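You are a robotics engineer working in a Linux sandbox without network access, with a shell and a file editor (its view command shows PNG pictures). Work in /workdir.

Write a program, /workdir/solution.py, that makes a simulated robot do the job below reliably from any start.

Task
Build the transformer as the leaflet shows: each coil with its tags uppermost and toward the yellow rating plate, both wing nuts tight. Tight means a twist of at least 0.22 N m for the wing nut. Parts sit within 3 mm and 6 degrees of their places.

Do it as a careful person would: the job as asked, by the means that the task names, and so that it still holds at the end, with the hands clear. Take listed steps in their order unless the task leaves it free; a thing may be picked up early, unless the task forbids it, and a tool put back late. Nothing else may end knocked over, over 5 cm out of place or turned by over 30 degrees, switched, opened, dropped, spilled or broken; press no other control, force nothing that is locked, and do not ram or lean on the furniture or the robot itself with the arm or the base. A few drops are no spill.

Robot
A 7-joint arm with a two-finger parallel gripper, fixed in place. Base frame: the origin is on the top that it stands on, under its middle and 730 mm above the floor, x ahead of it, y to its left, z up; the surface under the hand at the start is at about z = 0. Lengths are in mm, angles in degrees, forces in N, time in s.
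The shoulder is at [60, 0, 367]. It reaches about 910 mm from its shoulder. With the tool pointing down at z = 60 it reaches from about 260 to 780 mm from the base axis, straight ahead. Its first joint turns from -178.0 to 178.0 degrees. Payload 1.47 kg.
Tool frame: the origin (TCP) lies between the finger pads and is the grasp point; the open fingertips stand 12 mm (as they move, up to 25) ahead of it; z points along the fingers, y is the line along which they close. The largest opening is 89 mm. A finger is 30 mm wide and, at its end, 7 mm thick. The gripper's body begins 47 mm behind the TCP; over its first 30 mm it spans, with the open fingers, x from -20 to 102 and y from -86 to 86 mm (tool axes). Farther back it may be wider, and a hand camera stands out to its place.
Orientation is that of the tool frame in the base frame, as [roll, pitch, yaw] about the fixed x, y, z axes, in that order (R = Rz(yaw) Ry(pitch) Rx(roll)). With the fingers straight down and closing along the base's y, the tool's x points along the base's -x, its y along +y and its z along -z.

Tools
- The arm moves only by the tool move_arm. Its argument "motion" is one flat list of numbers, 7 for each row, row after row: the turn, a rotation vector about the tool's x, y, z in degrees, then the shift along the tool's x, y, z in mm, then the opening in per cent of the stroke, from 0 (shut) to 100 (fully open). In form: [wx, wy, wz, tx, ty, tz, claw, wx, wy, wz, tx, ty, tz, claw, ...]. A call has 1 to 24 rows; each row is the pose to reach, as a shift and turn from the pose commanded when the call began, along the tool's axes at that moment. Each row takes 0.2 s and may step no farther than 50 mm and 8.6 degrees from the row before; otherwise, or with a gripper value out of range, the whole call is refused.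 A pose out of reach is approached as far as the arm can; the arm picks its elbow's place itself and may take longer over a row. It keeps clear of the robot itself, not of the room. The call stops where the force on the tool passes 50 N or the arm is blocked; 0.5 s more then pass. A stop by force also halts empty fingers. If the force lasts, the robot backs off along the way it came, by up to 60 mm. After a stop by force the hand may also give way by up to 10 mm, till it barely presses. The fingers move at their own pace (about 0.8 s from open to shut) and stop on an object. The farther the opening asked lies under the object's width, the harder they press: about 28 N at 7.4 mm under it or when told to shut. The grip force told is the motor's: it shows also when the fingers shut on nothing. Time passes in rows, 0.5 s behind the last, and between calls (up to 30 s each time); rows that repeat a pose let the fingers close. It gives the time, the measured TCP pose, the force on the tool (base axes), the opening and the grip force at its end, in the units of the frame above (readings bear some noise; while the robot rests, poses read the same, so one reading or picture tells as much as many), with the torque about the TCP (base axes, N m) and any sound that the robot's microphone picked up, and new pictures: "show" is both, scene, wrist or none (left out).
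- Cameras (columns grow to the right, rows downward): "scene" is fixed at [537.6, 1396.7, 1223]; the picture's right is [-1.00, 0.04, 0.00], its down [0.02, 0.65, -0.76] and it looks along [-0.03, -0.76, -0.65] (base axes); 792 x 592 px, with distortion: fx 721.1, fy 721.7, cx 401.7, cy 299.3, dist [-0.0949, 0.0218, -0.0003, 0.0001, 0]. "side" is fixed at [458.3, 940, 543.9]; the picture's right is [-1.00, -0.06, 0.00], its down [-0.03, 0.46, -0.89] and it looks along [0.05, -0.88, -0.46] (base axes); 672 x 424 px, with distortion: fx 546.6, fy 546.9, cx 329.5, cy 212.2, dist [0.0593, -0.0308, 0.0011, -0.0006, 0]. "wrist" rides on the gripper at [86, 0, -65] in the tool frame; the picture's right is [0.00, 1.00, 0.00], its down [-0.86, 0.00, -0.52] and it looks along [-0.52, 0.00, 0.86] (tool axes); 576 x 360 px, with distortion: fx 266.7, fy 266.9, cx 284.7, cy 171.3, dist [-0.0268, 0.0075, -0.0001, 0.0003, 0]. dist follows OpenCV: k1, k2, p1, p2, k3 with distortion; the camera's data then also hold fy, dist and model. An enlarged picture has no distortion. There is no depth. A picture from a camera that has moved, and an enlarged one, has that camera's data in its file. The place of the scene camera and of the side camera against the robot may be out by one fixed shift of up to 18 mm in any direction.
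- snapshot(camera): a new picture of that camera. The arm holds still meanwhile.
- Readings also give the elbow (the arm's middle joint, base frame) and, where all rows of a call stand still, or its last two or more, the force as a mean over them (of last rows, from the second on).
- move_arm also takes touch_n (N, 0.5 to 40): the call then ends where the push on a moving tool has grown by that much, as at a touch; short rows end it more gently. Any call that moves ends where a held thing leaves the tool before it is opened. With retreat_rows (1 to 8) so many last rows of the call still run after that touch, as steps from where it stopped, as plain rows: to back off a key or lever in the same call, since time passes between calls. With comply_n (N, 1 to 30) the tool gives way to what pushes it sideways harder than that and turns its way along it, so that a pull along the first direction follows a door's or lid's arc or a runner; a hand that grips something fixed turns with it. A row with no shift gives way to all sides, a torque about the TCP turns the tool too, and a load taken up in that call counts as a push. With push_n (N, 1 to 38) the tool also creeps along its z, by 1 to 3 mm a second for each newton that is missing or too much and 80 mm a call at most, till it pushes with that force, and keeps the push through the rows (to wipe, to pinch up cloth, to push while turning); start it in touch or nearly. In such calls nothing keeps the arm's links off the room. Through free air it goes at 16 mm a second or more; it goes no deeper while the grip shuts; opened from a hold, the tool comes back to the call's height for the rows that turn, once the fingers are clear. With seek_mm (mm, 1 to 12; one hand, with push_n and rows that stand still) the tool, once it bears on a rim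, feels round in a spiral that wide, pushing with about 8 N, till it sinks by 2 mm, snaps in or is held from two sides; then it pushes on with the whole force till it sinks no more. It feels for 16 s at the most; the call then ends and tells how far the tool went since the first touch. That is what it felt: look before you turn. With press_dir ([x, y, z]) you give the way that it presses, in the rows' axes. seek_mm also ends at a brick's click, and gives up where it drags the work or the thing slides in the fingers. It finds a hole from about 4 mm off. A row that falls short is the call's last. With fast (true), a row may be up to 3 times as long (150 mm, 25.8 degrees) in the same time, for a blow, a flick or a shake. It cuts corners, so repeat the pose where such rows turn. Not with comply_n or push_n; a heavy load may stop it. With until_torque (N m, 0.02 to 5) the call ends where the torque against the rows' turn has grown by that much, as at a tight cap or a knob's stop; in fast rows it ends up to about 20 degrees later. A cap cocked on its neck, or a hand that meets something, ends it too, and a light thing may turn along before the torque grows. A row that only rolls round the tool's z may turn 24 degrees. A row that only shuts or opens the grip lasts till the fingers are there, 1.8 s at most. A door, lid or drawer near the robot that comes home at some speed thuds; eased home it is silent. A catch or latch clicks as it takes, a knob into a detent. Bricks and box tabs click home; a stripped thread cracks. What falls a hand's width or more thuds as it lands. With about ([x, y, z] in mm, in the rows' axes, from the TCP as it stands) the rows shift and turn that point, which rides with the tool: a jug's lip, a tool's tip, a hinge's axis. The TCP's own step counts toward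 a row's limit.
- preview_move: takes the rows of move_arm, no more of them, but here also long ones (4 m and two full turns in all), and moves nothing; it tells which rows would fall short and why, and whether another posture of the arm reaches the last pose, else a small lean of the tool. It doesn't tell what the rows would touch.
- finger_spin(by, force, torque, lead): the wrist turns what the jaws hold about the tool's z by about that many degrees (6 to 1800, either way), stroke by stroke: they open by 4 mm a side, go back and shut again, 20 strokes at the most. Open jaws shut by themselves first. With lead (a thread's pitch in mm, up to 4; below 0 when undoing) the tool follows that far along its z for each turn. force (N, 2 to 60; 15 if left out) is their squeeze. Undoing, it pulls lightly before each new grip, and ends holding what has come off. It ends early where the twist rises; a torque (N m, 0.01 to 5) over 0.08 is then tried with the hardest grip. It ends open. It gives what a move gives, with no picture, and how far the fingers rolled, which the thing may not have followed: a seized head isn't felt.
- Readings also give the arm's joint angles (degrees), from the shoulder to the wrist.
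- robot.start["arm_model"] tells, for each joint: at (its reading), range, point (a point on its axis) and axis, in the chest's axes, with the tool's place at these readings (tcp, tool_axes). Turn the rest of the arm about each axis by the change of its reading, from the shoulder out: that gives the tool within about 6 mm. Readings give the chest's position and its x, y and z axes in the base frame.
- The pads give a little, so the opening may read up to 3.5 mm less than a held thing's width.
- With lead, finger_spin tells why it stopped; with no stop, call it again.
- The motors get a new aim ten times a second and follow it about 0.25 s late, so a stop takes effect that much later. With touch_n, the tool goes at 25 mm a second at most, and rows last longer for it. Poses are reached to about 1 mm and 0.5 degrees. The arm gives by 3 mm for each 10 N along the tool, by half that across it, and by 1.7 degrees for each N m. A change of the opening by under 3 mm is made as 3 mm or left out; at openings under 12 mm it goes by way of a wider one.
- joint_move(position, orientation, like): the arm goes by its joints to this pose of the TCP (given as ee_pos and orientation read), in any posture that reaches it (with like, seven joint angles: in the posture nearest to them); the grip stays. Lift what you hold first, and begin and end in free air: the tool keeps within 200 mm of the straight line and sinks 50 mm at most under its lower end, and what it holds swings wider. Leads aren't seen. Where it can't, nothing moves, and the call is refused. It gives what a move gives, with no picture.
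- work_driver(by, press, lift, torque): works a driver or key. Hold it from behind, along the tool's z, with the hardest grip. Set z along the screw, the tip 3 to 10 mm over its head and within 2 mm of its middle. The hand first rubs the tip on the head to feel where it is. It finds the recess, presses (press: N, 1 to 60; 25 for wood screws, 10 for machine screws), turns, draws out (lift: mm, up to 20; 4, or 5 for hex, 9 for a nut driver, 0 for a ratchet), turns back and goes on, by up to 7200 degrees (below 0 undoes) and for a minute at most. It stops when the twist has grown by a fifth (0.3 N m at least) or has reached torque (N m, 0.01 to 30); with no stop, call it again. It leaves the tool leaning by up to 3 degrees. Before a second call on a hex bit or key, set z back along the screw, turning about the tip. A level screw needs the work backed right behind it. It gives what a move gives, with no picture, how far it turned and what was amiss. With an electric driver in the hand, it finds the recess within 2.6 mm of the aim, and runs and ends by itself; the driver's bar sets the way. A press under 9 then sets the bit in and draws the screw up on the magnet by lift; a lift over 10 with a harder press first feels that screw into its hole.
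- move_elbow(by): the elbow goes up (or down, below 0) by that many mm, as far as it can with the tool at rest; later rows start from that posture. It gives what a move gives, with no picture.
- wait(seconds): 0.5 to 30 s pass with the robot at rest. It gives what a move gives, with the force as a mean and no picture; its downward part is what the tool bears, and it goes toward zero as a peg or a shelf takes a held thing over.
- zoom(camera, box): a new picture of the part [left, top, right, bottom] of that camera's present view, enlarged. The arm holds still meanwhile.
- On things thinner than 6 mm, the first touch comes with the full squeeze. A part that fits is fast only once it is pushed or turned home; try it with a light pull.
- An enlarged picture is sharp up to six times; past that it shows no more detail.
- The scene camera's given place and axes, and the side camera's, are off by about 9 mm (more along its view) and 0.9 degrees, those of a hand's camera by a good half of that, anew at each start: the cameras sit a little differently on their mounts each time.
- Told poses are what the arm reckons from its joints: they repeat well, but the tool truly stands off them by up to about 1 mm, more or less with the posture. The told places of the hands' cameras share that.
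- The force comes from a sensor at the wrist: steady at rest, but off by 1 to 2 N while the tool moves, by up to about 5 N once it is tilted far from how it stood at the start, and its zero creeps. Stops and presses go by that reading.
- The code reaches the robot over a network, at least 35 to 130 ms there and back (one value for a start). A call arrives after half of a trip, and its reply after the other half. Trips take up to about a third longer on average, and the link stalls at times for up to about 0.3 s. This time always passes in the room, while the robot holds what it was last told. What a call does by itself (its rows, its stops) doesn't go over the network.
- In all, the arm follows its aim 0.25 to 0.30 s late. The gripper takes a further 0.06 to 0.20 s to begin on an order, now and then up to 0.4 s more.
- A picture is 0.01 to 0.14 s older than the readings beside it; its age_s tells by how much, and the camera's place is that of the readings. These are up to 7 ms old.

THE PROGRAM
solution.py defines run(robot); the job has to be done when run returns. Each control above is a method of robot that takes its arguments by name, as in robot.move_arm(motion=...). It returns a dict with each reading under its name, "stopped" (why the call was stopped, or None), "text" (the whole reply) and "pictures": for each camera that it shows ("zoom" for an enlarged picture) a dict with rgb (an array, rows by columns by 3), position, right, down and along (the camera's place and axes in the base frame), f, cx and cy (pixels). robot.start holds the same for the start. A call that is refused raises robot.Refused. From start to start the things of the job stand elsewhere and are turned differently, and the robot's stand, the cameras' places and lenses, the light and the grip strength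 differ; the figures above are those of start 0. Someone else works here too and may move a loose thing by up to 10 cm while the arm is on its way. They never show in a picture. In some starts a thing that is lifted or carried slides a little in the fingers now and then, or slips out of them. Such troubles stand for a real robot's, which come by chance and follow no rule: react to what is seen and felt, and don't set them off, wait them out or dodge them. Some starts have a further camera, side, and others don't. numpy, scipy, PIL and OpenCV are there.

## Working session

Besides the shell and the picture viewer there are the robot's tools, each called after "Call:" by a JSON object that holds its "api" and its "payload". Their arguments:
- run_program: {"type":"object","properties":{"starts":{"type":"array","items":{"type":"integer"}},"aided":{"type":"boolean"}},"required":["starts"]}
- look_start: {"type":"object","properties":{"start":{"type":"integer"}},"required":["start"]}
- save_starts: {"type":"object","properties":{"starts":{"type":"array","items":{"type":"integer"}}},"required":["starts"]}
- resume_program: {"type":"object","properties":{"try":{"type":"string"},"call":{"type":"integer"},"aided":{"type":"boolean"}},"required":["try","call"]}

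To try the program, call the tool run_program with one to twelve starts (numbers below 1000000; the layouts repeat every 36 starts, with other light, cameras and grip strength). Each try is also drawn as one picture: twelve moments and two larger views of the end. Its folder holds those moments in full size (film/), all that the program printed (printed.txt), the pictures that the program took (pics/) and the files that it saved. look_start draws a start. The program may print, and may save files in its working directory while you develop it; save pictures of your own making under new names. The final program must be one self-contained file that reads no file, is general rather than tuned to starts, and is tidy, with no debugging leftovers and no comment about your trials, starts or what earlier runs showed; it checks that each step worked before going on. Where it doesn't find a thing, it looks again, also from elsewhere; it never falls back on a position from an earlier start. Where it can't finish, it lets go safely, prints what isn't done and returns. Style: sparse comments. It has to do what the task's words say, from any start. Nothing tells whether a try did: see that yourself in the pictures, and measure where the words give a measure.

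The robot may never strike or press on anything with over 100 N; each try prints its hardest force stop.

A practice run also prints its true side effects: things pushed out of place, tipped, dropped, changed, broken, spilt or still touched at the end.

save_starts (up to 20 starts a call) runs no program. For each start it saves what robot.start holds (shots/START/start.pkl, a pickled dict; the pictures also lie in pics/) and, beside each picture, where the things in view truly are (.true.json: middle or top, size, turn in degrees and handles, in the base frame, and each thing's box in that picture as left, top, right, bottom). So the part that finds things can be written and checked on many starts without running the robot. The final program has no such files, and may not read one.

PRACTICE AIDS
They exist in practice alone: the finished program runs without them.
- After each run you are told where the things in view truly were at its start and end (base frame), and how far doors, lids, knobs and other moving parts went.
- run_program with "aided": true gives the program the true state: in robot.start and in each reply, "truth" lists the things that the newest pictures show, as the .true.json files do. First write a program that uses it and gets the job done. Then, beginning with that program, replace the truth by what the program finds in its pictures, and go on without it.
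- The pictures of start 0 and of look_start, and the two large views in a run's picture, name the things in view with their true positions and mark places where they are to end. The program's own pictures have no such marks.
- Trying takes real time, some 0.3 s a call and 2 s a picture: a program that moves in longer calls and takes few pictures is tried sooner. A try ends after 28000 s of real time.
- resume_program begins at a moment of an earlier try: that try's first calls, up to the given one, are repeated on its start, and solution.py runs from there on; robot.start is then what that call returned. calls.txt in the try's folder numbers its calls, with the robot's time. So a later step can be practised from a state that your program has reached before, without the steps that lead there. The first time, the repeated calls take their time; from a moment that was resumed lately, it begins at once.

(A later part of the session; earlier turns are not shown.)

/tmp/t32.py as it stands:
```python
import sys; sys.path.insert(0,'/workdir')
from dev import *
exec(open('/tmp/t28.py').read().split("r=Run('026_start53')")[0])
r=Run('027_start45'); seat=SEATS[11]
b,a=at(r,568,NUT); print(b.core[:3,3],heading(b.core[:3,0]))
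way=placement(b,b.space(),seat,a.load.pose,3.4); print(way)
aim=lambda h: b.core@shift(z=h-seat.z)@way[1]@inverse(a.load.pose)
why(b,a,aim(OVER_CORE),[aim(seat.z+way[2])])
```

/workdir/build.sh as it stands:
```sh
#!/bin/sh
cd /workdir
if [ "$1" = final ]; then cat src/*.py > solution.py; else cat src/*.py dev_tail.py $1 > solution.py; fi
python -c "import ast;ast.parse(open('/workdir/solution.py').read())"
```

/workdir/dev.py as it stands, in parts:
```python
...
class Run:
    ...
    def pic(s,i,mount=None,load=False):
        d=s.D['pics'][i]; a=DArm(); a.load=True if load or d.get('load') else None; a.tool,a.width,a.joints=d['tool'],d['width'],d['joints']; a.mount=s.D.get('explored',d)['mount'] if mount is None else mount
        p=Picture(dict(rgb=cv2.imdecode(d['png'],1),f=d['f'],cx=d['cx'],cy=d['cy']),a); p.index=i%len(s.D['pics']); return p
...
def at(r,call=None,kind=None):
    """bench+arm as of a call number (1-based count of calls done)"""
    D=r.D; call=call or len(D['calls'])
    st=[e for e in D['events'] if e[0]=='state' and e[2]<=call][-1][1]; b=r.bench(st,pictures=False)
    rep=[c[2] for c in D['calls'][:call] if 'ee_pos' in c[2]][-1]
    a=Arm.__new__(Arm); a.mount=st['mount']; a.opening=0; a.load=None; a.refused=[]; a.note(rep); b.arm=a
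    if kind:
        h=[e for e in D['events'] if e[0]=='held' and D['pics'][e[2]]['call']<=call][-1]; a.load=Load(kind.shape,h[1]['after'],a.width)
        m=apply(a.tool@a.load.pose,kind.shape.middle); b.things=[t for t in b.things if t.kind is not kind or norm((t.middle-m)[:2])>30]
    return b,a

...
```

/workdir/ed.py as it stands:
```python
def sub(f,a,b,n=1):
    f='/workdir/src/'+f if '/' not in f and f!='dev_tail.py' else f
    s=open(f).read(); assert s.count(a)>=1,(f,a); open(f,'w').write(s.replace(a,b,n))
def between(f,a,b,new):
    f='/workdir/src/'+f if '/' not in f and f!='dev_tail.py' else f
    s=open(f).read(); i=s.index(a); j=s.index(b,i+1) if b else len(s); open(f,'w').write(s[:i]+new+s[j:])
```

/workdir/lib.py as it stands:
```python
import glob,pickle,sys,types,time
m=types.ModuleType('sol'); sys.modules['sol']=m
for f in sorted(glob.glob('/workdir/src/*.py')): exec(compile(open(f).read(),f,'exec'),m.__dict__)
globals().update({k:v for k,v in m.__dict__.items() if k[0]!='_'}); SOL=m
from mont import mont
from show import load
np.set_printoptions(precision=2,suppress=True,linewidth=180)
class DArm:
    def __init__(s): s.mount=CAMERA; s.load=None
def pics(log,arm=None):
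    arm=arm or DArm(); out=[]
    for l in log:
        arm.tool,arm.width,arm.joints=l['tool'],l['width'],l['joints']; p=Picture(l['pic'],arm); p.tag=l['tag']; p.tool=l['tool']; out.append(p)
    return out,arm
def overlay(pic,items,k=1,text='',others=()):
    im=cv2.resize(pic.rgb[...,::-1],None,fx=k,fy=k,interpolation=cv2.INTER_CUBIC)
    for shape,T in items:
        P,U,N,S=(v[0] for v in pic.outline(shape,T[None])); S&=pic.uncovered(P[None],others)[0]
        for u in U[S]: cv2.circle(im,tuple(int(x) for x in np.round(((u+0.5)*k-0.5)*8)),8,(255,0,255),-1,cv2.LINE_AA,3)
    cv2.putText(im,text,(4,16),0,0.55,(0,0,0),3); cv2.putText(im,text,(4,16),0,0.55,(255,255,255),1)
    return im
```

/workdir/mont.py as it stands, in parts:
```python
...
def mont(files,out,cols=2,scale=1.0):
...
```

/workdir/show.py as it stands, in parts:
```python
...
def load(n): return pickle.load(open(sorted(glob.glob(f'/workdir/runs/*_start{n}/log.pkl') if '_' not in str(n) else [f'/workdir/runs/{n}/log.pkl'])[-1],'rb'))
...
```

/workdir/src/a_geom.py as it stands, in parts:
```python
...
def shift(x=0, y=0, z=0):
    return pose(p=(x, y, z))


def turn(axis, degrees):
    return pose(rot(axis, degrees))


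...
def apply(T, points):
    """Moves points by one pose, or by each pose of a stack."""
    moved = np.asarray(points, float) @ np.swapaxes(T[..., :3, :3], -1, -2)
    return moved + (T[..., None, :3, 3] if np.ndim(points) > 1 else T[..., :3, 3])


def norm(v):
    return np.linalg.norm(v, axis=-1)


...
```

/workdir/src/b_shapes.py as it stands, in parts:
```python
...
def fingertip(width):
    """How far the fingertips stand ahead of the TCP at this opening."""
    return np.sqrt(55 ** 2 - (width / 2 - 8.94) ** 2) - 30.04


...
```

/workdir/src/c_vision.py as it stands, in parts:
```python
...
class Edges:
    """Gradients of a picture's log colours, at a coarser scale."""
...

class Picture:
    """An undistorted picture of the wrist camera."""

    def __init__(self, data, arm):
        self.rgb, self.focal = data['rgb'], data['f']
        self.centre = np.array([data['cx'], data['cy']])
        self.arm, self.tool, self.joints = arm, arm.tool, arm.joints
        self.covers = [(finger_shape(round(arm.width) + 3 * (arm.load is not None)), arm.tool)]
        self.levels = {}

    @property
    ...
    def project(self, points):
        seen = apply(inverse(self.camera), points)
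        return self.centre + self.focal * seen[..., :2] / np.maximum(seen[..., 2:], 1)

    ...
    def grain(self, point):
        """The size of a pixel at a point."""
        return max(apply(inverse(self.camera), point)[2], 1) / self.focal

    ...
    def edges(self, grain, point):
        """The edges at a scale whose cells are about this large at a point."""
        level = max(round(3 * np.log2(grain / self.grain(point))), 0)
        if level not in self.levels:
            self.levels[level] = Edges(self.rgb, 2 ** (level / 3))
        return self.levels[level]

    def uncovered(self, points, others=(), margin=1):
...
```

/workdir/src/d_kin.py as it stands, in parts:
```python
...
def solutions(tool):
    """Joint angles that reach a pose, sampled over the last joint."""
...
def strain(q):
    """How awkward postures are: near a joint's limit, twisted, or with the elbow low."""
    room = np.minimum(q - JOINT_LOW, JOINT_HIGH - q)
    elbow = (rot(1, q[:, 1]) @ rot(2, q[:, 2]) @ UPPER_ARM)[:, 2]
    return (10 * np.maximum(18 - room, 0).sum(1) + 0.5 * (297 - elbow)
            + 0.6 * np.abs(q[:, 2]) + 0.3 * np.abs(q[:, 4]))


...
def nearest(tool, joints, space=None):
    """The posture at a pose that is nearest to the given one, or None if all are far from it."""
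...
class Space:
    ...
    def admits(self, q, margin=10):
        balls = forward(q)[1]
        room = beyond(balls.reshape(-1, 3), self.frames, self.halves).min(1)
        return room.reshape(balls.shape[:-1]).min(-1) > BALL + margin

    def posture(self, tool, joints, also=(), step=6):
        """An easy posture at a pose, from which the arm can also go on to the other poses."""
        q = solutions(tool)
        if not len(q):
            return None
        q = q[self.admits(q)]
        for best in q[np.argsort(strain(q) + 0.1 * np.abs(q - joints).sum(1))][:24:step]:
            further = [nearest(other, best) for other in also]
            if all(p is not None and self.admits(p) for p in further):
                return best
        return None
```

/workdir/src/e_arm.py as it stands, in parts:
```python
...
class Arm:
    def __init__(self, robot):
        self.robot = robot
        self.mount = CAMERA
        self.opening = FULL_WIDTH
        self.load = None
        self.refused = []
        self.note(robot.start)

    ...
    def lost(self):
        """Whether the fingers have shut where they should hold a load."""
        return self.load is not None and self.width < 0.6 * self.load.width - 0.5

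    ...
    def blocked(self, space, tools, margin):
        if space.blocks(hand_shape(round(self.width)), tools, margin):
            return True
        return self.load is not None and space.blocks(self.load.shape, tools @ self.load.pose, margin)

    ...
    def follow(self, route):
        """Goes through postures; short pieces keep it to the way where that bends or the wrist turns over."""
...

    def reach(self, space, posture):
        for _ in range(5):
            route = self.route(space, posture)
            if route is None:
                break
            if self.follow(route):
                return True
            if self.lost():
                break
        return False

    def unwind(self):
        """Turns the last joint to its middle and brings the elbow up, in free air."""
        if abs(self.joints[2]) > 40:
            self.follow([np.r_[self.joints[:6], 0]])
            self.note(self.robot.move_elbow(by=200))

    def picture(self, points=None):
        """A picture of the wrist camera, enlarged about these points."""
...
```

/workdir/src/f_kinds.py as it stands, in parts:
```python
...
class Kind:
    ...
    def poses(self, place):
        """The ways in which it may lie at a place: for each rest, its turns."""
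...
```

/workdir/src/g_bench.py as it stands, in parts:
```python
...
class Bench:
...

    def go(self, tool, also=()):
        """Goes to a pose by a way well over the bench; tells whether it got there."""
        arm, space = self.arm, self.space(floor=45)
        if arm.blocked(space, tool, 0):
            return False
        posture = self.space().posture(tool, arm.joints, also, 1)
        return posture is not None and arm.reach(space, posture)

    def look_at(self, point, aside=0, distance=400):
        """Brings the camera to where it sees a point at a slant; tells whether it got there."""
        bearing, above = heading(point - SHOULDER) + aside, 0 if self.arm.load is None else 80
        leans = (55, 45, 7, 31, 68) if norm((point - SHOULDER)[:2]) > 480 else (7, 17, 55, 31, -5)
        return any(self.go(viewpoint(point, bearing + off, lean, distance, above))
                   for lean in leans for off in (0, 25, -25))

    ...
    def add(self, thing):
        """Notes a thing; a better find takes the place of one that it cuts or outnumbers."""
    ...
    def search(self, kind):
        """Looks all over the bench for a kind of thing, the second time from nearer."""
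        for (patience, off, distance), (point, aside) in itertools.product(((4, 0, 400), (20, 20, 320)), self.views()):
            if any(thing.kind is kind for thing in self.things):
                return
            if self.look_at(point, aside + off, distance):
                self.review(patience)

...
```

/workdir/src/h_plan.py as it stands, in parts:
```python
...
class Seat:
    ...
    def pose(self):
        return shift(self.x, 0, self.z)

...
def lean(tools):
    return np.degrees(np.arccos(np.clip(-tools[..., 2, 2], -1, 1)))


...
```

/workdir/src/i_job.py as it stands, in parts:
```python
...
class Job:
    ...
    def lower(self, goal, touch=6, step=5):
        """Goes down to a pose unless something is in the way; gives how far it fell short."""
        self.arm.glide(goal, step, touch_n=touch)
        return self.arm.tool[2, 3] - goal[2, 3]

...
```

```bash
cd /workdir && cat > /tmp/t34.py <<'E'
import sys; sys.path.insert(0,'/workdir')
from dev import *
import re
for d in sorted(glob.glob('/workdir/runs/02[3-8]_*')):
    try: D=pickle.load(open(d+'/dev.pkl','rb'))
    except Exception: continue
    L=open(d+'/debug.txt').read().split('\n')
    takes=[(int(re.match(r'\[(\d+)',l).group(1)),l) for l in L if 'approach -> ' in l]
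    tips=sum('graze' in l for _,l in takes)
    out=[]
    for i,c in enumerate(D['calls'],1):
        s=c[2].get('stopped') or ''
        if 'left the tool' in s:
            k,l=[t for t in takes if t[0]<=i][-1]
            kind=[x for x in L if 'choose -> ' in x and int(re.match(r'\[(\d+)',x).group(1))<=i][-1].split('-> ')[1].split(' [')[0]
            nth=[q[0] for q in D['calls'][k:i] if q[0]!='zoom']
            out.append(f"    call {i} {kind} {l.split('-> ')[1][:40]} {'graze' if 'graze' in l else ''} {c[0]} joint#{nth.count('joint_move')} z {c[2]['ee_pos'][2]:.0f} lean {lean(pose(Rotation.from_euler('xyz',c[2]['orientation'],degrees=True).as_matrix())):.0f} snd {c[2].get('sound')}")
    gf=max(c[2].get('grasp_force',0) for c in D['calls'])
    print(d[-11:],'takes',len(takes),'graze',tips,'gf',gf); 
    if out: print('\n'.join(out))
E
python /tmp/t34.py
```

```text
023_start39 takes 15 graze 1 gf 28.4
    call 446 wing nut cost 153 X lean 0 tcp [379.4 182.5  24.8 graze move_arm joint#0 z 79 lean 0 snd None
023_start40 takes 14 graze 2 gf 28.6
024_start36 takes 14 graze 2 gf 28.4
024_start37 takes 16 graze 3 gf 28.4
024_start67 takes 17 graze 1 gf 26.5
024_start71 takes 14 graze 2 gf 28.6
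    call 272 green coil cost 13 X lean 7 tcp [ 753.8 -195.1   34  joint_move joint#1 z 228 lean 8 snd None
25_start107 takes 19 graze 4 gf 28.5
025_start44 takes 14 graze 2 gf 28.5
025_start48 takes 16 graze 3 gf 28.5
025_start49 takes 9 graze 0 gf 22.6
025_start54 takes 20 graze 4 gf 28.4
    call 254 green coil cost 9 X lean 0 tcp [ 706.3 -238.7   43.  joint_move joint#1 z 219 lean 3 snd None
    call 468 wing nut cost 2 Y lean 0 tcp [552.  -98.9  35.4]   joint_move joint#2 z 225 lean 1 snd None
025_start58 takes 15 graze 2 gf 28.6
025_start63 takes 28 graze 10 gf 28.4
    call 151 yellow coil cost 18 X lean 15 tcp [601.5 376.4  35.5  joint_move joint#2 z 252 lean 0 snd None
    call 357 wing nut cost 217 X lean 0 tcp [ 193.3 -266.3   2 graze joint_move joint#1 z 230 lean 1 snd None
    call 399 wing nut cost 153 X lean 0 tcp [536.9 355.3  25.1 graze joint_move joint#2 z 235 lean 41 snd None
    call 594 wing nut cost 221 X lean 0 tcp [375.  -70.5  33.9 graze joint_move joint#2 z 150 lean 1 snd None
    call 636 wing nut cost 3 Y lean 0 tcp [399.2 156.   35.5]   joint_move joint#1 z 284 lean 0 snd None
025_start66 takes 4 graze 0 gf 25.4
26_start102 takes 14 graze 1 gf 27.6
026_start43 takes 16 graze 4 gf 28.5
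026_start53 takes 5 graze 0 gf 28.4
026_start55 takes 15 graze 3 gf 25.6
026_start57 takes 17 graze 3 gf 28.4
026_start61 takes 16 graze 3 gf 28.6
026_start64 takes 14 graze 3 gf 28.6
026_start85 takes 19 graze 4 gf 28.6
    call 232 collar cost 20 X lean 0 tcp [267.7 -75.4  36.8]  joint_move joint#7 z 236 lean 0 snd None
    call 577 wing nut cost 152 X lean 0 tcp [ 148.1 -393.3   2 graze joint_move joint#1 z 213 lean 1 snd None
27_start121 takes 21 graze 3 gf 28.5
    call 532 wing nut cost 152 X lean 0 tcp [ 144.5 -396.7   2 graze joint_move joint#1 z 137 lean 1 snd None
    call 565 wing nut cost 3 Y lean 0 tcp [ 152.  -445.7   35.  move_arm joint#0 z 86 lean 0 snd None
027_start38 takes 15 graze 3 gf 28.4
027_start41 takes 18 graze 2 gf 28.7
    call 327 strap cost 3 Y lean 0 tcp [ 103.6 -371.    38.  move_arm joint#0 z 93 lean 0 snd None
    call 344 strap cost 14 Y lean 0 tcp [ 102.5 -370.1   42  joint_move joint#1 z 277 lean 1 snd None
    call 387 wing nut cost 152 X lean 0 tcp [548.4  25.3  33.8 graze joint_move joint#1 z 117 lean 0 snd None
027_start42 takes 16 graze 4 gf 28.4
    call 349 wing nut cost 147 X lean 0 tcp [ 112.  -362.4   2 graze move_arm joint#3 z 36 lean 66 snd None
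027_start45 takes 31 graze 5 gf 21.5
    call 418 wing nut cost 4 Y lean 0 tcp [522.   97.   44.5]   move_arm joint#0 z 99 lean 0 snd None
    call 525 wing nut cost 152 X lean 0 tcp [  51.7 -407.3   2 graze joint_move joint#2 z 247 lean 25 snd None
    call 765 wing nut cost 3 Y lean 0 tcp [  -4.7 -400.5   35.  move_arm joint#1 z 62 lean 0 snd None
    call 800 wing nut cost 3 Y lean 0 tcp [  -3.8 -399.9   35.  move_arm joint#1 z 42 lean 0 snd None
    call 822 wing nut cost 218 X lean 0 tcp [  36.9 -399.7   2 graze joint_move joint#3 z 295 lean 24 snd None
027_start46 takes 14 graze 2 gf 26.4
027_start47 takes 14 graze 2 gf 22.5
    call 436 wing nut cost 151 X lean 0 tcp [668.1 328.7  24.7 graze move_arm joint#2 z 36 lean 65 snd None
027_start89 takes 0 graze 0 gf 0.2
028_start45 takes 16 graze 3 gf 21.6
028_start50 takes 14 graze 2 gf 24.6
028_start52 takes 16 graze 3 gf 28.6
    call 465 wing nut cost 150 X lean 0 tcp [  92.4 -365.2   3 graze joint_move joint#3 z 104 lean 67 snd None
    call 499 wing nut cost 154 X lean 0 tcp [ -54.6 -574.2   2 graze joint_move joint#2 z 162 lean 40 snd None
028_start59 takes 15 graze 2 gf 28.6
028_start60 takes 14 graze 2 gf 28.8
028_start65 takes 15 graze 3 gf 28.6
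028_start68 takes 19 graze 6 gf 28.5
    call 374 wing nut cost 147 X lean 0 tcp [175.9 602.1  25.1 graze joint_move joint#1 z 220 lean 1 snd None
028_start69 takes 15 graze 2 gf 22.6
```

```bash
cd /workdir && cat > /tmp/t35.py <<'E'
import sys; sys.path.insert(0,'/workdir')
from dev import *
import re
ims=[]; seen=set()
for d in sorted(glob.glob('/workdir/runs/02[3-8]_*')):
    n=int(d.split('start')[1])
    try: r=Run(d.split('/')[-1]); st=r.D['explored']
    except Exception: continue
    if n%36 in seen or st['leaflet'] is None: continue
    seen.add(n%36)
    L=[l for l in open(d+'/debug.txt') if 'fixture -> ' in l and 'None' not in l]
    p=r.pic(int(re.search(r'-> \((\d+)',L[0]).group(1)))
    sheet=st['leaflet']@shift(0,-98,7.5)@turn(0,60)
    px=p.project(apply(sheet,[(-210,300,0),(210,300,0),(210,0,0),(-210,0,0)])).astype(np.float32)
    H=cv2.getPerspectiveTransform(px,np.float32([(0,0),(280,0),(280,200),(0,200)]))
    im=cv2.warpPerspective(p.rgb[...,::-1].copy(),H,(280,200),flags=cv2.INTER_CUBIC); cv2.putText(im,str(n%36),(2,14),0,.5,(0,0,255),2); ims.append(im)
print(len(ims),sorted(seen)); mont(ims,'v/a.png',6,1)
E
python /tmp/t35.py
```

```text
32 [0, 1, 2, 3, 4, 5, 6, 7, 8, 9, 10, 11, 12, 13, 14, 16, 17, 18, 19, 21, 22, 23, 24, 25, 27, 28, 29, 30, 31, 32, 33, 35]
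```

View /workdir/v/a.png

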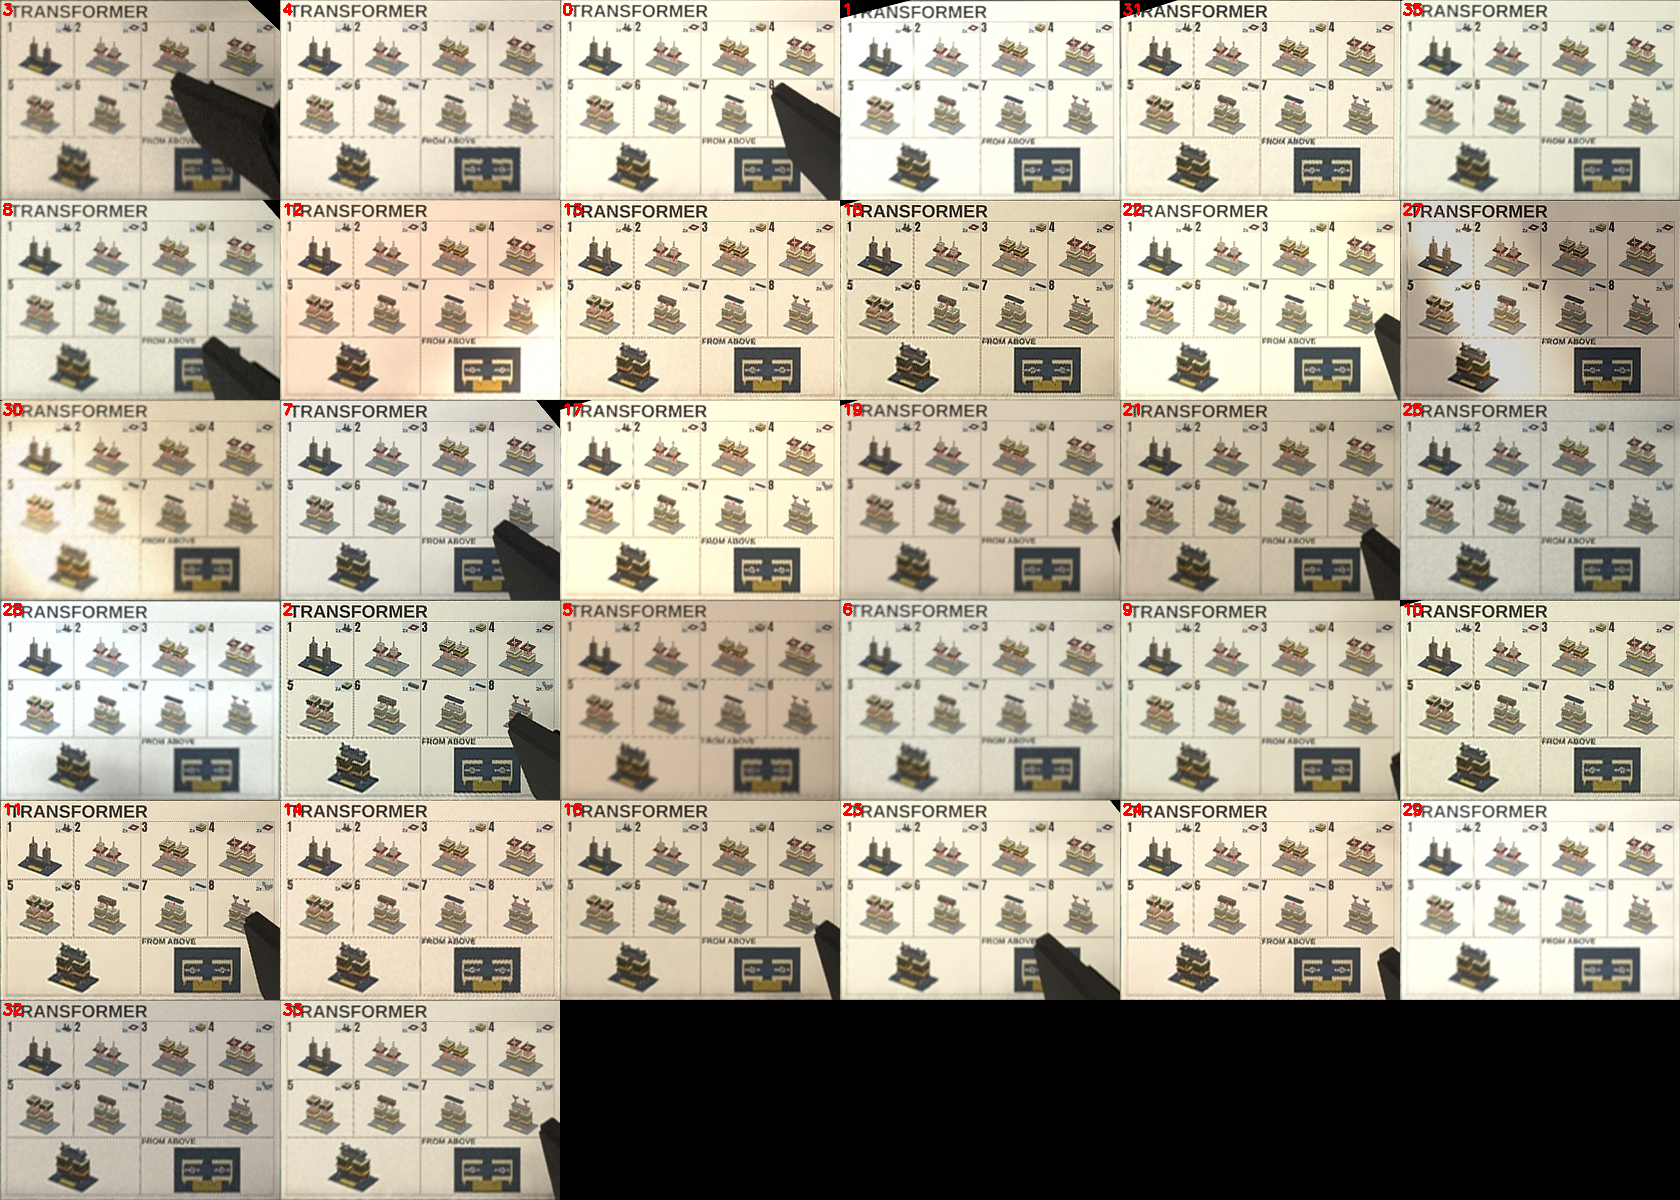

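```bash
cd /workdir && awk -F'[][ ]' '$2>=290 && $2<=330' runs/028_start65/debug.txt | cut -c1-170; echo; awk -F'[][ ]' '$2>=196 && $2<=222' runs/028_start45/debug.txt | cut -c1-210; echo;  awk -F'[][ ]' '$2>=450 && $2<=552' runs/028_start52/debug.txt | grep -v "review\|give\|stop: move_arm" | cut -c1-200
```

```text
[293 567s] hold True held [-1.   0.1 28. ] rot [0.1 0.1 0.1] w 25.2 moved [0.3 0.1] s0.91 p118
[293 567s] take -> held [-1.   0.1 28. ] rot [0.1 0.1 0.1] w 25.2
[295 572s] hold True held [-1.   0.1 28.1] rot [-0.1 -0.1  0.1] w 25.2 moved [0.1 0.3] s0.83 p119
[296 572s] core True [304.2 -20.7   0. ] -135.4 d [-0.4 -0.2 -0. ] s0.74 p120
[298 574s] hold True held [-1.1  0.1 28.1] rot [-0.1 -0.1  0.1] w 25.2 moved [0.1 0. ] s0.83 p121
[299 574s] core True [303.9 -20.7   0.1] -134.8 d [-0.3  0.   0. ] s0.74 p122
[300 576s] slide_on slide 0 lean 0 off [  0.2  -0.6 143.6]
[301 579s] lower -> short 1.2 z 164.5 F [ 0.  -3.9 -4.4]
[301 579s] feel_down -> True z 1.2 F [ 0.1 -3.9  0.6]
[302 580s]   stop: move_arm stopped in row 3: the force on the tool changed by as much as was aske  [-0.3 -0.9 -5.4]
[302 580s] lower -> short 25.1 z 159.4 F [-0.3 -0.9 -5.4]
[304 583s]   stop: move_arm stopped in row 2: the force on the tool changed by as much as was aske  [ 0.1 -1.2 -4.8]
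[304 583s] lower -> short 23.5 z 157.8 F [ 0.1 -1.2 -4.8]
[306 586s]   stop: move_arm stopped in row 3: the force on the tool changed by as much as was aske  [-0.1 -0.4 -5.4]
[306 586s] lower -> short 18.9 z 153.2 F [-0.1 -0.4 -5.4]
[308 588s]   stop: move_arm stopped in row 3: the force on the tool changed by as much as was aske  [ 0.  -0.6 -5.2]
[308 588s] lower -> short 13.9 z 148.2 F [ 0.  -0.6 -5.2]
[310 591s]   stop: move_arm stopped in row 2: the force on the tool changed by as much as was aske  [-0.2 -0.7 -5.3]
[310 591s] lower -> short 11.8 z 146.1 F [-0.2 -0.7 -5.3]
[312 594s] feel_down -> False z 11.4 F [-0.1 -0.3 -0.6]
[312 594s] slide_on -> False
[314 596s] hold True held [-1.1  0.1 28.2] rot [-0.1 -0.4  0. ] w 24.8 moved [0.1 0.2] s0.81 p123
[315 596s] core True [303.7 -20.6  -0.1] -134.8 d [-0.2  0.1 -0.1] s0.72 p124
[317 598s] hold True held [-1.   0.1 28.1] rot [-0.2 -0.3 -0. ] w 24.8 moved [0.2 0.1] s0.83 p125
[318 598s] core True [304.3 -20.6  -0.2] -134.9 d [ 0.6 -0.  -0.1] s0.76 p126
[320 601s] slide_on slide 0 lean 0 off [  0.2   0.3 143.5]
[321 604s]   stop: move_arm stopped in row 8: the force on the tool changed by as much as was aske  [-0.2 -0.5 -5.1]
[321 604s] lower -> short 3.2 z 166.5 F [-0.2 -0.5 -5.1]
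[323 606s] lower -> short 0.1 z 163.4 F [-3.3  0.2 -4.6]
[323 606s] feel_down -> True z 0.1 F [-3.4  0.1  0.1]
[324 608s]   stop: move_arm stopped in row 3: the force on the tool changed by as much as was aske  [-1.3  0.1 -5.4]
[324 608s] lower -> short 25.8 z 160.1 F [-1.3  0.1 -5.4]
[326 611s]   stop: move_arm stopped in row 3: the force on the tool changed by as much as was aske  [-1.3 -0.9 -5.2]
[326 611s] lower -> short 18.7 z 153.0 F [-1.3 -0.9 -5.2]
[328 614s]   stop: move_arm stopped in row 5: the force on the tool changed by as much as was aske  [-0.7 -1.2 -5.2]
[328 614s] lower -> short 7.8 z 142.1 F [-0.7 -1.2 -5.2]
[330 617s]   stop: move_arm stopped in row 2: the force on the tool changed by as much as was aske  [-1.4  0.1 -5. ]
[330 617s] lower -> short 4.7 z 139.0 F [-1.4  0.1 -5. ]

[198 356s] add collar [ 102.4 -165.8   19.7] tilt 0 yaw 45 m148 s0.71 p[31, 40, 82]
[198 356s] review 83
[201 367s] REFUSED joint_move it found no way there; nothing moved [ -4.3  18.2 -84.8 164.7  50.4  52.4  -3. ] [[1.6, 22.7, -93.7, 150.6, 44.4, 67.7, 6.5]]
[203 371s] REFUSED joint_move it found no way there; nothing moved [ -4.3  18.2 -84.8 164.7  50.4  52.4  -3. ] [[11.1, 31.0, -113.3, 130.2, 39.1, 95.5, 14.8]]
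[205 376s] REFUSED joint_move it found no way there; nothing moved [ -4.3  18.2 -84.8 164.7  50.4  52.4  -3. ] [[15.7, 5.0, -108.6, 116.8, 24.2, 89.2, 35.5]]
[207 381s] REFUSED joint_move it found no way there; nothing moved [ -4.3  18.2 -84.8 164.7  50.4  52.4  -3. ] [[-8.2, -10.2, -78.6, 117.8, 12.8, 84.5, 46.6]]
[209 388s] REFUSED joint_move it found no way there; nothing moved [ -4.3  18.2 -84.8 164.7  50.4  52.4  -3. ] [[-12.9, -16.2, -83.6, 145.6, 47.7, 81.6, -18.7]]
[210 390s] approach TROUBLE no way to the part
[211 392s] look_about (['collar'], array([ 102.4, -165.8,   19.7]))
[215 402s] look_at -> (True, (array([ 102.4, -165.8,    0. ]), -35, 380))
[215 402s] review 84
[217 402s] add strap [  99.2 -288.6   19.3] tilt 1 yaw 135 m189 s0.92 p[43, 85]
[218 402s] add collar [ 102.3 -165.1   19.2] tilt 1 yaw 135 m152 s0.71 p[86]
[218 402s] choose -> collar [ 102.3 -165.1   19.2] tilt 1 yaw 135 m152 s0.71 p[86] cost 40 Y lean 30 tcp [ 109.8 -172.5   37.5] open 62 slant 1  

[453 837s] add wing nut [  96.9 -371.2   16.4] tilt 88 yaw -143 m63 s0.68 p[174]
[455 840s] approach -> cost 150 X lean 0 tcp [  92.4 -365.2   33.9] open 51 slant 0 graze 
[456 843s] lower -> short -0.1 z 33.8 F [0.1 0.6 0.1]
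[458 846s] lower -> short 3.2 z 31.5 F [-0.2  0.   0.6]
[462 850s] hold True held [-19.1   1.1  17.9] rot [-16.3   0.3  -2.8] w 37.3 moved [1.8 2.6] s0.68 p177
[462 850s] take -> held [-19.1   1.1  17.9] rot [-16.3   0.3  -2.8] w 37.3
[462 850s] put_on -> False
[465 861s]   stop: joint_move the held thing left the tool; the commanded pose is now the measured o  [ 0.2  0.9 -0.7]
[466 862s] set_down TROUBLE the part slipped out
[467 865s] look_about (['wing nut'], array([-109.6, -386.9,  105.9]))
[469 871s] look_at -> (True, (array([-109.6, -386.9,    0. ]), -35, 380))
[471 871s] rej None
[472 871s] add wing nut [ -83.  -579.1   10.6] tilt 177 yaw 88 m47 s0.61 p[180]
[472 871s] choose -> wing nut [ -83.  -579.1   10.6] tilt 177 yaw 88 m47 s0.61 p[180] cost 377 push lean 0 tcp [-105.  -579.1   27.2] open 0 slant 0  [45.  0.  0.]
[475 879s] add wing nut [ -82.4 -580.8   10.8] tilt 179 yaw 100 m66 s0.75 p[180, 181]
[478 882s] approach -> cost 377 push lean 0 tcp [-104.4 -580.8   27.2] open 0 slant 0  [45.  0.  0.]
[479 886s] lower -> short -0.1 z 27.1 F [-0.3  0.1  0.3]
[484 893s] add wing nut [ -47.4 -572.5    7.4] tilt 91 yaw -71 m74 s0.80 p[183]
[484 893s] push -> [45.  0.  0.]
[484 893s] choose -> wing nut [ -47.4 -572.5    7.4] tilt 91 yaw -71 m74 s0.80 p[183] cost 157 X lean 0 tcp [ -54.5 -574.9   25.1] open 51 slant 0 graze 
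[488 900s] add wing nut [ -47.5 -571.8    7.2] tilt 91 yaw -71 m77 s0.78 p[183, 184]
[490 903s] approach -> cost 154 X lean 0 tcp [ -54.6 -574.2   25. ] open 51 slant 0 graze 
[491 906s] lower -> short -0.3 z 24.7 F [-0.2  0.2  0.5]
[493 908s] lower -> short 3.8 z 23.0 F [-0.7  0.2  1. ]
[497 913s] hold True held [-19.    0.1  17.8] rot [-15.6   0.7   0.9] w 37.3 moved [0.8 0.4] s0.80 p187
[497 913s] take -> held [-19.    0.1  17.8] rot [-15.6   0.7   0.9] w 37.3
[497 913s] put_on -> False
[499 918s]   stop: joint_move the held thing left the tool; the commanded pose is now the measured o  [ 2.4  0.1 -0.6]
[500 919s] set_down TROUBLE the part slipped out
[501 921s] look_about (['wing nut'], array([ -71.4, -462.1,  163.1]))
[502 924s] look_at -> (True, (array([ -71.4, -462.1,    0. ]), -35, 380))
[504 924s] rej None
[505 924s] rej None
[506 924s] rej None
[507 924s] rej None
[509 932s] REFUSED joint_move it found no way there; nothing moved [ -93.1  -23.   -48.1  161.1   71.7   36.1 -132. ] [[-98.4, -22.8, -19.5, 161.2, 22.3, 36.4, -43.0]]
[510 933s] REFUSED joint_move it found no way there; nothing moved [ -93.1  -23.   -48.1  161.1   71.7   36.1 -132. ] [[-96.4, -23.1, -21.6, 161.3, 20.8, 36.1, -41.9]]
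[513 939s] REFUSED joint_move it found no way there; nothing moved [ -93.1  -23.   -48.1  161.1   71.7   36.1 -132. ] [[-104.3, -18.4, -20.2, 150.3, 37.6, 46.5, -110.7]]
[514 940s] REFUSED joint_move it found no way there; nothing moved [ -93.1  -23.   -48.1  161.1   71.7   36.1 -132. ] [[-101.9, -18.6, -22.5, 150.4, 36.7, 45.9, -110.1]]
[517 945s] REFUSED joint_move it found no way there; nothing moved [ -93.1  -23.   -48.1  161.1   71.7   36.1 -132. ] [[-88.2, -15.3, -46.3, 146.2, 69.8, 40.0, -119.7]]
[519 948s] look_at -> (True, (array([ -71.4, -462.1,    0. ]), 35, 380))
[521 948s] rej wing nut [ 167.  -249.7   18.4] tilt 89 yaw -180 m28 s0.51 p[194]
[522 948s] rej None
[523 948s] rej None
[524 948s] rej None
[528 960s] look_at -> (True, (array([ 630. , -290.1,    0. ]), -35, 400))
[530 960s] rej None
[531 960s] rej None
[532 960s] rej None
[533 960s] rej None
[537 972s] look_at -> (True, (array([ 630. , -290.1,    0. ]), 35, 400))
[539 972s] rej None
[540 972s] rej None
[541 972s] rej None
[542 972s] rej None
[545 982s] look_at -> (True, (array([  70. , -289.1,    0. ]), -35, 400))
[547 982s] add wing nut [ -82.8 -281.7   10.5] tilt 0 yaw 22 m80 s0.76 p[209]
[547 982s] choose -> wing nut [ -82.8 -281.7   10.5] tilt 0 yaw 22 m80 s0.76 p[209] cost 4 Y lean 0 tcp [ -82.8 -281.7   35.5] open 29 slant 0  
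[550 988s] rej wing nut [ -82.3 -282.4   10.5] tilt 1 yaw 23 m-52 s0.03 p[210]
[550 988s] approach TROUBLE the part is not where it was
[551 990s] look_about (['wing nut'], array([ -82.8, -281.7,   10.5]))
[552 992s] look_at -> (True, (array([ -82.8, -281.7,    0. ]), -35, 380))
```

```bash
cd /workdir && cat > /tmp/t36.py <<'E'
import sys; sys.path.insert(0,'/workdir')
from dev import *
import re
rows=[]
for d in sorted(glob.glob('/workdir/runs/02[4-8]_*')):
    try: D=pickle.load(open(d+'/dev.pkl','rb'))
    except Exception: continue
    C=D['calls']; last=-9
    for e in D['events']:
        if e[0]=='held' and e[1]['kind']=='wing nut':
            call=D['pics'][e[2]]['call']; w=D['pics'][e[2]]['width']
            if w<30: continue
            prev=[c for c in C[:call-1] if c[0]!='zoom']
            if not (prev[-2][1].get('motion',[1])[-1]==0 and prev[-3][1].get('motion',[0])[-1]>0): continue
            T=e[1]['after']; P=apply(T,[(s*19,y,18.5) for s in (-1,1) for y in (-1.7,1.7)])
            c=[P[P[:,1].argmax()],P[P[:,1].argmin()]]
            margin=fingertip(w)-max(p[2] for p in c)
            res='ok'
            for k,q in enumerate(C[call:],call+1):
                if 'left the tool' in (q[2].get('stopped') or ''): res=f"SLIP {q[0]} lean {lean(pose(Rotation.from_euler('xyz',q[2]['orientation'],degrees=True).as_matrix())):.0f} z{q[2]['ee_pos'][2]:.0f}"; break
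                if q[0]=='move_arm' and q[1]['motion'][-1]>0:
                    if q[2]['width']>0 and C[k-2][2].get('width',40)<10: res='SLIP quiet'
                    break
            rows.append((round(margin,1),d[-8:],call,round(np.degrees(np.arcsin(abs(T[2,0])))),w,round(prev[-1][2]['grasp_force']),round(prev[-2][2]['ee_pos'][2]-fingertip(w),1),round(max(abs(p[0]) for p in c),1),res))
for r in sorted(rows): print(*r)
E
python /tmp/t36.py
```

```text
-1.6 _start63 654 1 37.6 28 5.0 14.0 ok
-1.5 _start54 444 0 38.0 28 12.1 0.9 ok
0.1 _start36 399 1 38.0 28 4.0 2.2 ok
1.1 _start48 462 2 37.9 28 1.3 10.3 ok
1.3 _start63 418 2 38.0 28 0.6 9.5 ok
1.5 _start42 452 2 38.1 28 0.6 9.5 ok
1.5 start107 495 0 38.0 28 0.4 9.8 ok
1.6 _start57 350 1 38.1 28 0.5 8.9 ok
2.1 _start48 484 17 37.2 28 1.3 1.8 ok
2.2 _start68 402 3 37.8 27 8.9 13.9 ok
2.3 _start54 602 17 37.3 28 0.8 0.2 ok
2.4 _start43 400 17 37.5 28 9.7 0.8 ok
2.5 _start43 379 3 38.1 27 0.6 10.5 ok
2.5 _start52 462 16 37.3 28 9.6 1.5 SLIP joint_move lean 67 z104
2.5 _start55 449 3 38.0 24 9.5 12.4 ok
2.6 _start45 379 17 37.5 21 8.7 1.4 ok
2.7 _start41 497 16 37.1 28 0.6 0.4 ok
2.7 _start44 436 16 37.1 28 10.3 0.5 ok
2.7 _start61 502 16 37.2 28 0.6 1.0 ok
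2.8 _start63 536 16 37.2 27 0.6 12.5 ok
2.9 _start63 397 15 37.6 28 0.6 1.3 SLIP joint_move lean 41 z235
3.0 _start52 497 16 37.3 28 0.5 0.8 SLIP joint_move lean 40 z162
3.1 _start61 385 3 38.1 28 0.5 11.9 ok
3.1 _start63 592 17 37.2 27 9.6 1.3 SLIP joint_move lean 1 z150
3.2 _start50 423 15 37.5 23 9.5 0.4 ok
3.3 _start41 386 16 37.7 28 9.6 0.2 SLIP joint_move lean 0 z117
3.3 _start45 819 4 38.0 21 -0.2 9.7 SLIP joint_move lean 24 z295
3.3 _start46 356 16 37.1 26 9.4 1.3 ok
3.3 _start59 437 15 37.6 28 9.6 1.3 ok
3.4 _start42 369 15 37.7 28 9.1 0.6 ok
3.4 _start54 581 15 37.5 28 0.8 9.2 ok
3.4 _start63 439 16 37.2 28 0.5 1.2 ok
3.4 _start69 447 15 37.2 22 0.6 1.1 ok
3.5 _start43 504 15 37.2 28 0.7 0.7 ok
3.5 _start68 423 16 37.4 28 0.2 1.4 ok
3.5 start121 531 16 37.1 28 0.8 0.9 SLIP joint_move lean 1 z137
3.6 _start45 446 16 37.5 21 8.4 0.9 ok
3.6 _start55 367 14 37.5 25 9.0 0.9 ok
3.6 _start61 406 15 37.5 27 0.5 1.6 ok
3.6 _start67 520 15 37.7 26 0.4 0.4 ok
3.6 start102 505 16 37.2 26 9.5 0.4 ok
3.7 _start38 432 16 37.2 28 9.4 2.0 ok
3.7 _start47 432 15 37.2 22 0.5 0.5 SLIP move_arm lean 65 z36
3.7 _start57 371 16 37.4 28 0.6 0.7 ok
3.7 _start58 438 15 37.7 28 0.3 0.4 ok
3.7 _start85 457 16 37.7 28 9.4 0.8 ok
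3.7 _start85 576 15 37.7 28 0.5 0.4 SLIP joint_move lean 1 z213
3.7 _start85 600 16 37.2 27 0.5 0.8 ok
3.8 _start37 475 16 37.5 28 0.0 0.5 ok
3.8 _start42 474 15 37.7 27 0.3 1.1 ok
3.8 _start55 470 15 37.5 25 0.5 0.5 ok
3.8 _start57 487 15 37.7 28 0.3 0.6 ok
3.8 _start65 483 15 37.2 28 0.3 1.4 ok
3.9 _start38 538 16 37.2 27 0.5 0.8 ok
3.9 _start45 523 16 37.5 21 -0.3 0.4 SLIP joint_move lean 25 z247
3.9 _start45 545 15 37.2 21 -0.2 0.8 ok
3.9 _start63 557 14 37.6 28 9.6 1.1 ok
3.9 _start65 373 15 37.7 27 9.3 0.5 ok
3.9 start121 415 15 37.7 28 9.4 1.2 ok
4.0 _start63 612 15 37.6 28 0.5 0.1 ok
4.2 _start63 692 15 37.6 28 0.6 0.5 ok
4.2 _start71 391 15 37.2 28 -0.0 1.1 ok
4.2 start107 516 15 37.6 28 0.6 0.4 ok
4.3 _start52 374 1 37.6 27 0.6 1.9 ok
4.4 _start37 378 14 37.5 28 8.7 1.9 ok
4.4 _start68 449 15 37.4 28 0.2 1.2 ok
4.4 start107 372 14 37.6 28 0.4 0.5 ok
4.5 _start45 553 15 37.2 21 -0.1 0.8 ok
4.6 _start37 357 1 38.1 28 -0.3 1.7 ok
4.6 _start46 442 0 38.1 26 0.8 1.2 ok
4.6 _start68 556 14 37.4 28 0.3 0.4 ok
4.7 _start58 340 1 37.7 28 0.5 1.6 ok
4.8 _start38 516 1 37.9 28 0.4 7.1 ok
4.9 _start36 420 15 37.2 28 0.3 1.6 ok
4.9 _start54 354 1 38.0 28 0.8 5.9 ok
5.1 _start48 363 0 37.9 28 0.8 0.2 ok
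5.2 _start42 344 0 37.7 28 0.5 2.1 SLIP move_arm lean 66 z36
5.2 _start60 336 1 37.9 28 0.5 1.0 ok
5.4 _start50 339 0 37.5 24 0.7 0.5 ok
5.5 _start60 418 0 37.9 27 0.6 0.4 ok
5.5 _start64 349 1 37.4 27 -0.2 0.7 ok
5.6 _start44 349 0 38.2 26 0.8 0.4 ok
5.6 _start63 356 0 38.0 28 0.6 9.6 SLIP joint_move lean 1 z230
5.6 _start69 343 1 38.0 22 0.6 1.8 ok
5.7 _start45 501 2 38.0 21 -0.0 5.8 ok
5.7 _start45 531 1 37.5 21 -0.3 6.2 ok
5.7 _start68 373 0 37.8 28 -0.1 1.9 SLIP joint_move lean 1 z220
5.8 _start59 339 0 37.6 27 0.5 0.2 ok
```

```bash
cd /workdir && python - <<'E'
from ed import *
sub('c_vision.py','''class Picture:
''','''@functools.lru_cache(16)
def edges_of(picture, level):
    return Edges(picture.rgb, 2 ** (level / 3))


class Picture:
''')
sub('c_vision.py','''        self.levels = {}
''','')
sub('c_vision.py','''        level = max(round(3 * np.log2(grain / self.grain(point))), 0)
        if level not in self.levels:
            self.levels[level] = Edges(self.rgb, 2 ** (level / 3))
        return self.levels[level]
''','''        return edges_of(self, max(round(3 * np.log2(grain / self.grain(point))), 0))
''')
between('d_kin.py','    def posture(',None,'''    def posture(self, tool, joints, also=(), step=6, shunned=()):
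        """An easy posture at a pose, from which the arm can also go on to the other poses."""
        q = solutions(tool)
        if not len(q):
            return None
        q = q[self.admits(q)]
        costs = strain(q) + 0.1 * np.abs(q - joints).sum(1)
        for other in shunned:
            costs += 150 * (norm(q - other) < 45)
        for best in q[np.argsort(costs)][:24:step]:
            further = [nearest(other, best) for other in also]
            if all(p is not None and self.admits(p) for p in further):
                return best
        return None


''')
sub('e_arm.py','''        self.refused = []
''','''        self.refused, self.unreached = [], []
''')
between('e_arm.py','    def reach(','    def unwind(','''    def reach(self, space, posture):
        """Goes to a posture by a free way; tells whether it got there."""
        for _ in range(4):
            route = self.route(space, posture)
            if route is None:
                break
            if self.follow(route):
                return True
            if self.lost():
                return False
        self.unreached.append(posture)
        return False

''')
between('g_bench.py','    def go(','    def look_at(','''    def go(self, tool, also=()):
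        """Goes to a pose by a way well over the bench; tells whether it got there."""
        arm, space = self.arm, self.space(floor=45)
        for _ in range(2):
            posture = self.space().posture(tool, arm.joints, also, 1, arm.unreached)
            if posture is None or arm.lost() or arm.blocked(space, tool, 0):
                break
            if arm.reach(space, posture):
                return True
        return False

''')
sub('i_job.py','''        for _ in range(5):
            if self.lower(shift(z=height''','''        for _ in range(9):
            if self.lower(shift(z=height''')
E
sed -i 's/a.refused=\[\];/a.refused=[]; a.unreached=[];/' dev.py; grep -n "refused" dev.py resume.py fake.py | cut -c1-120; python /tmp/t32.py | head -8; awk 'length>110' src/*.py | wc -l; awk 'length>100' src/*.py | wc -l; python -m pyflakes --version; python -m black --version
```

```text
dev.py:26:    a=Arm.__new__(Arm); a.mount=st['mount']; a.opening=0; a.load=None; a.refused=[]; a.unreached=[]; a.note(re
[302.66 -20.82  -0.01] -134.89870038132756
(np.float64(20.66919887930095), array([[ -0. ,   1. ,   0. ,  36. ],
       [ -1. ,  -0. ,   0. ,   0. ],
       [  0. ,   0. ,   1. , 133.5],
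       [  0. ,   0. ,   0. ,   1. ]]), np.float64(0.0))
 blocked False 4.0 goal [  70.32  -17.18  -72.21  148.05  155.54  -40.82 -117.  ] from [-99.1  16.9  -0.6 142.9   0.6  20.2  -9.7] [True, True, True, True, True] ([False, True, True, True, True, True, True], np.True_)
 route [[  70.32  -17.18  -72.21  148.05  155.54  -40.82 -117.  ]] 1.1230616569519043
   [  61.  -28.  -56.  144.  153.  -57. -111.] [278. -47. 259.] True ..................
19
82
python3.13: No module named pyflakes
python3.13: No module named black
```

```bash
cd /workdir && python - <<'E'
from ed import *
sub('c_vision.py','''point)[2], 1) / self.focal''','''point)[2], 40) / self.focal''')
E
./build.sh
```

```text
(no output)
```

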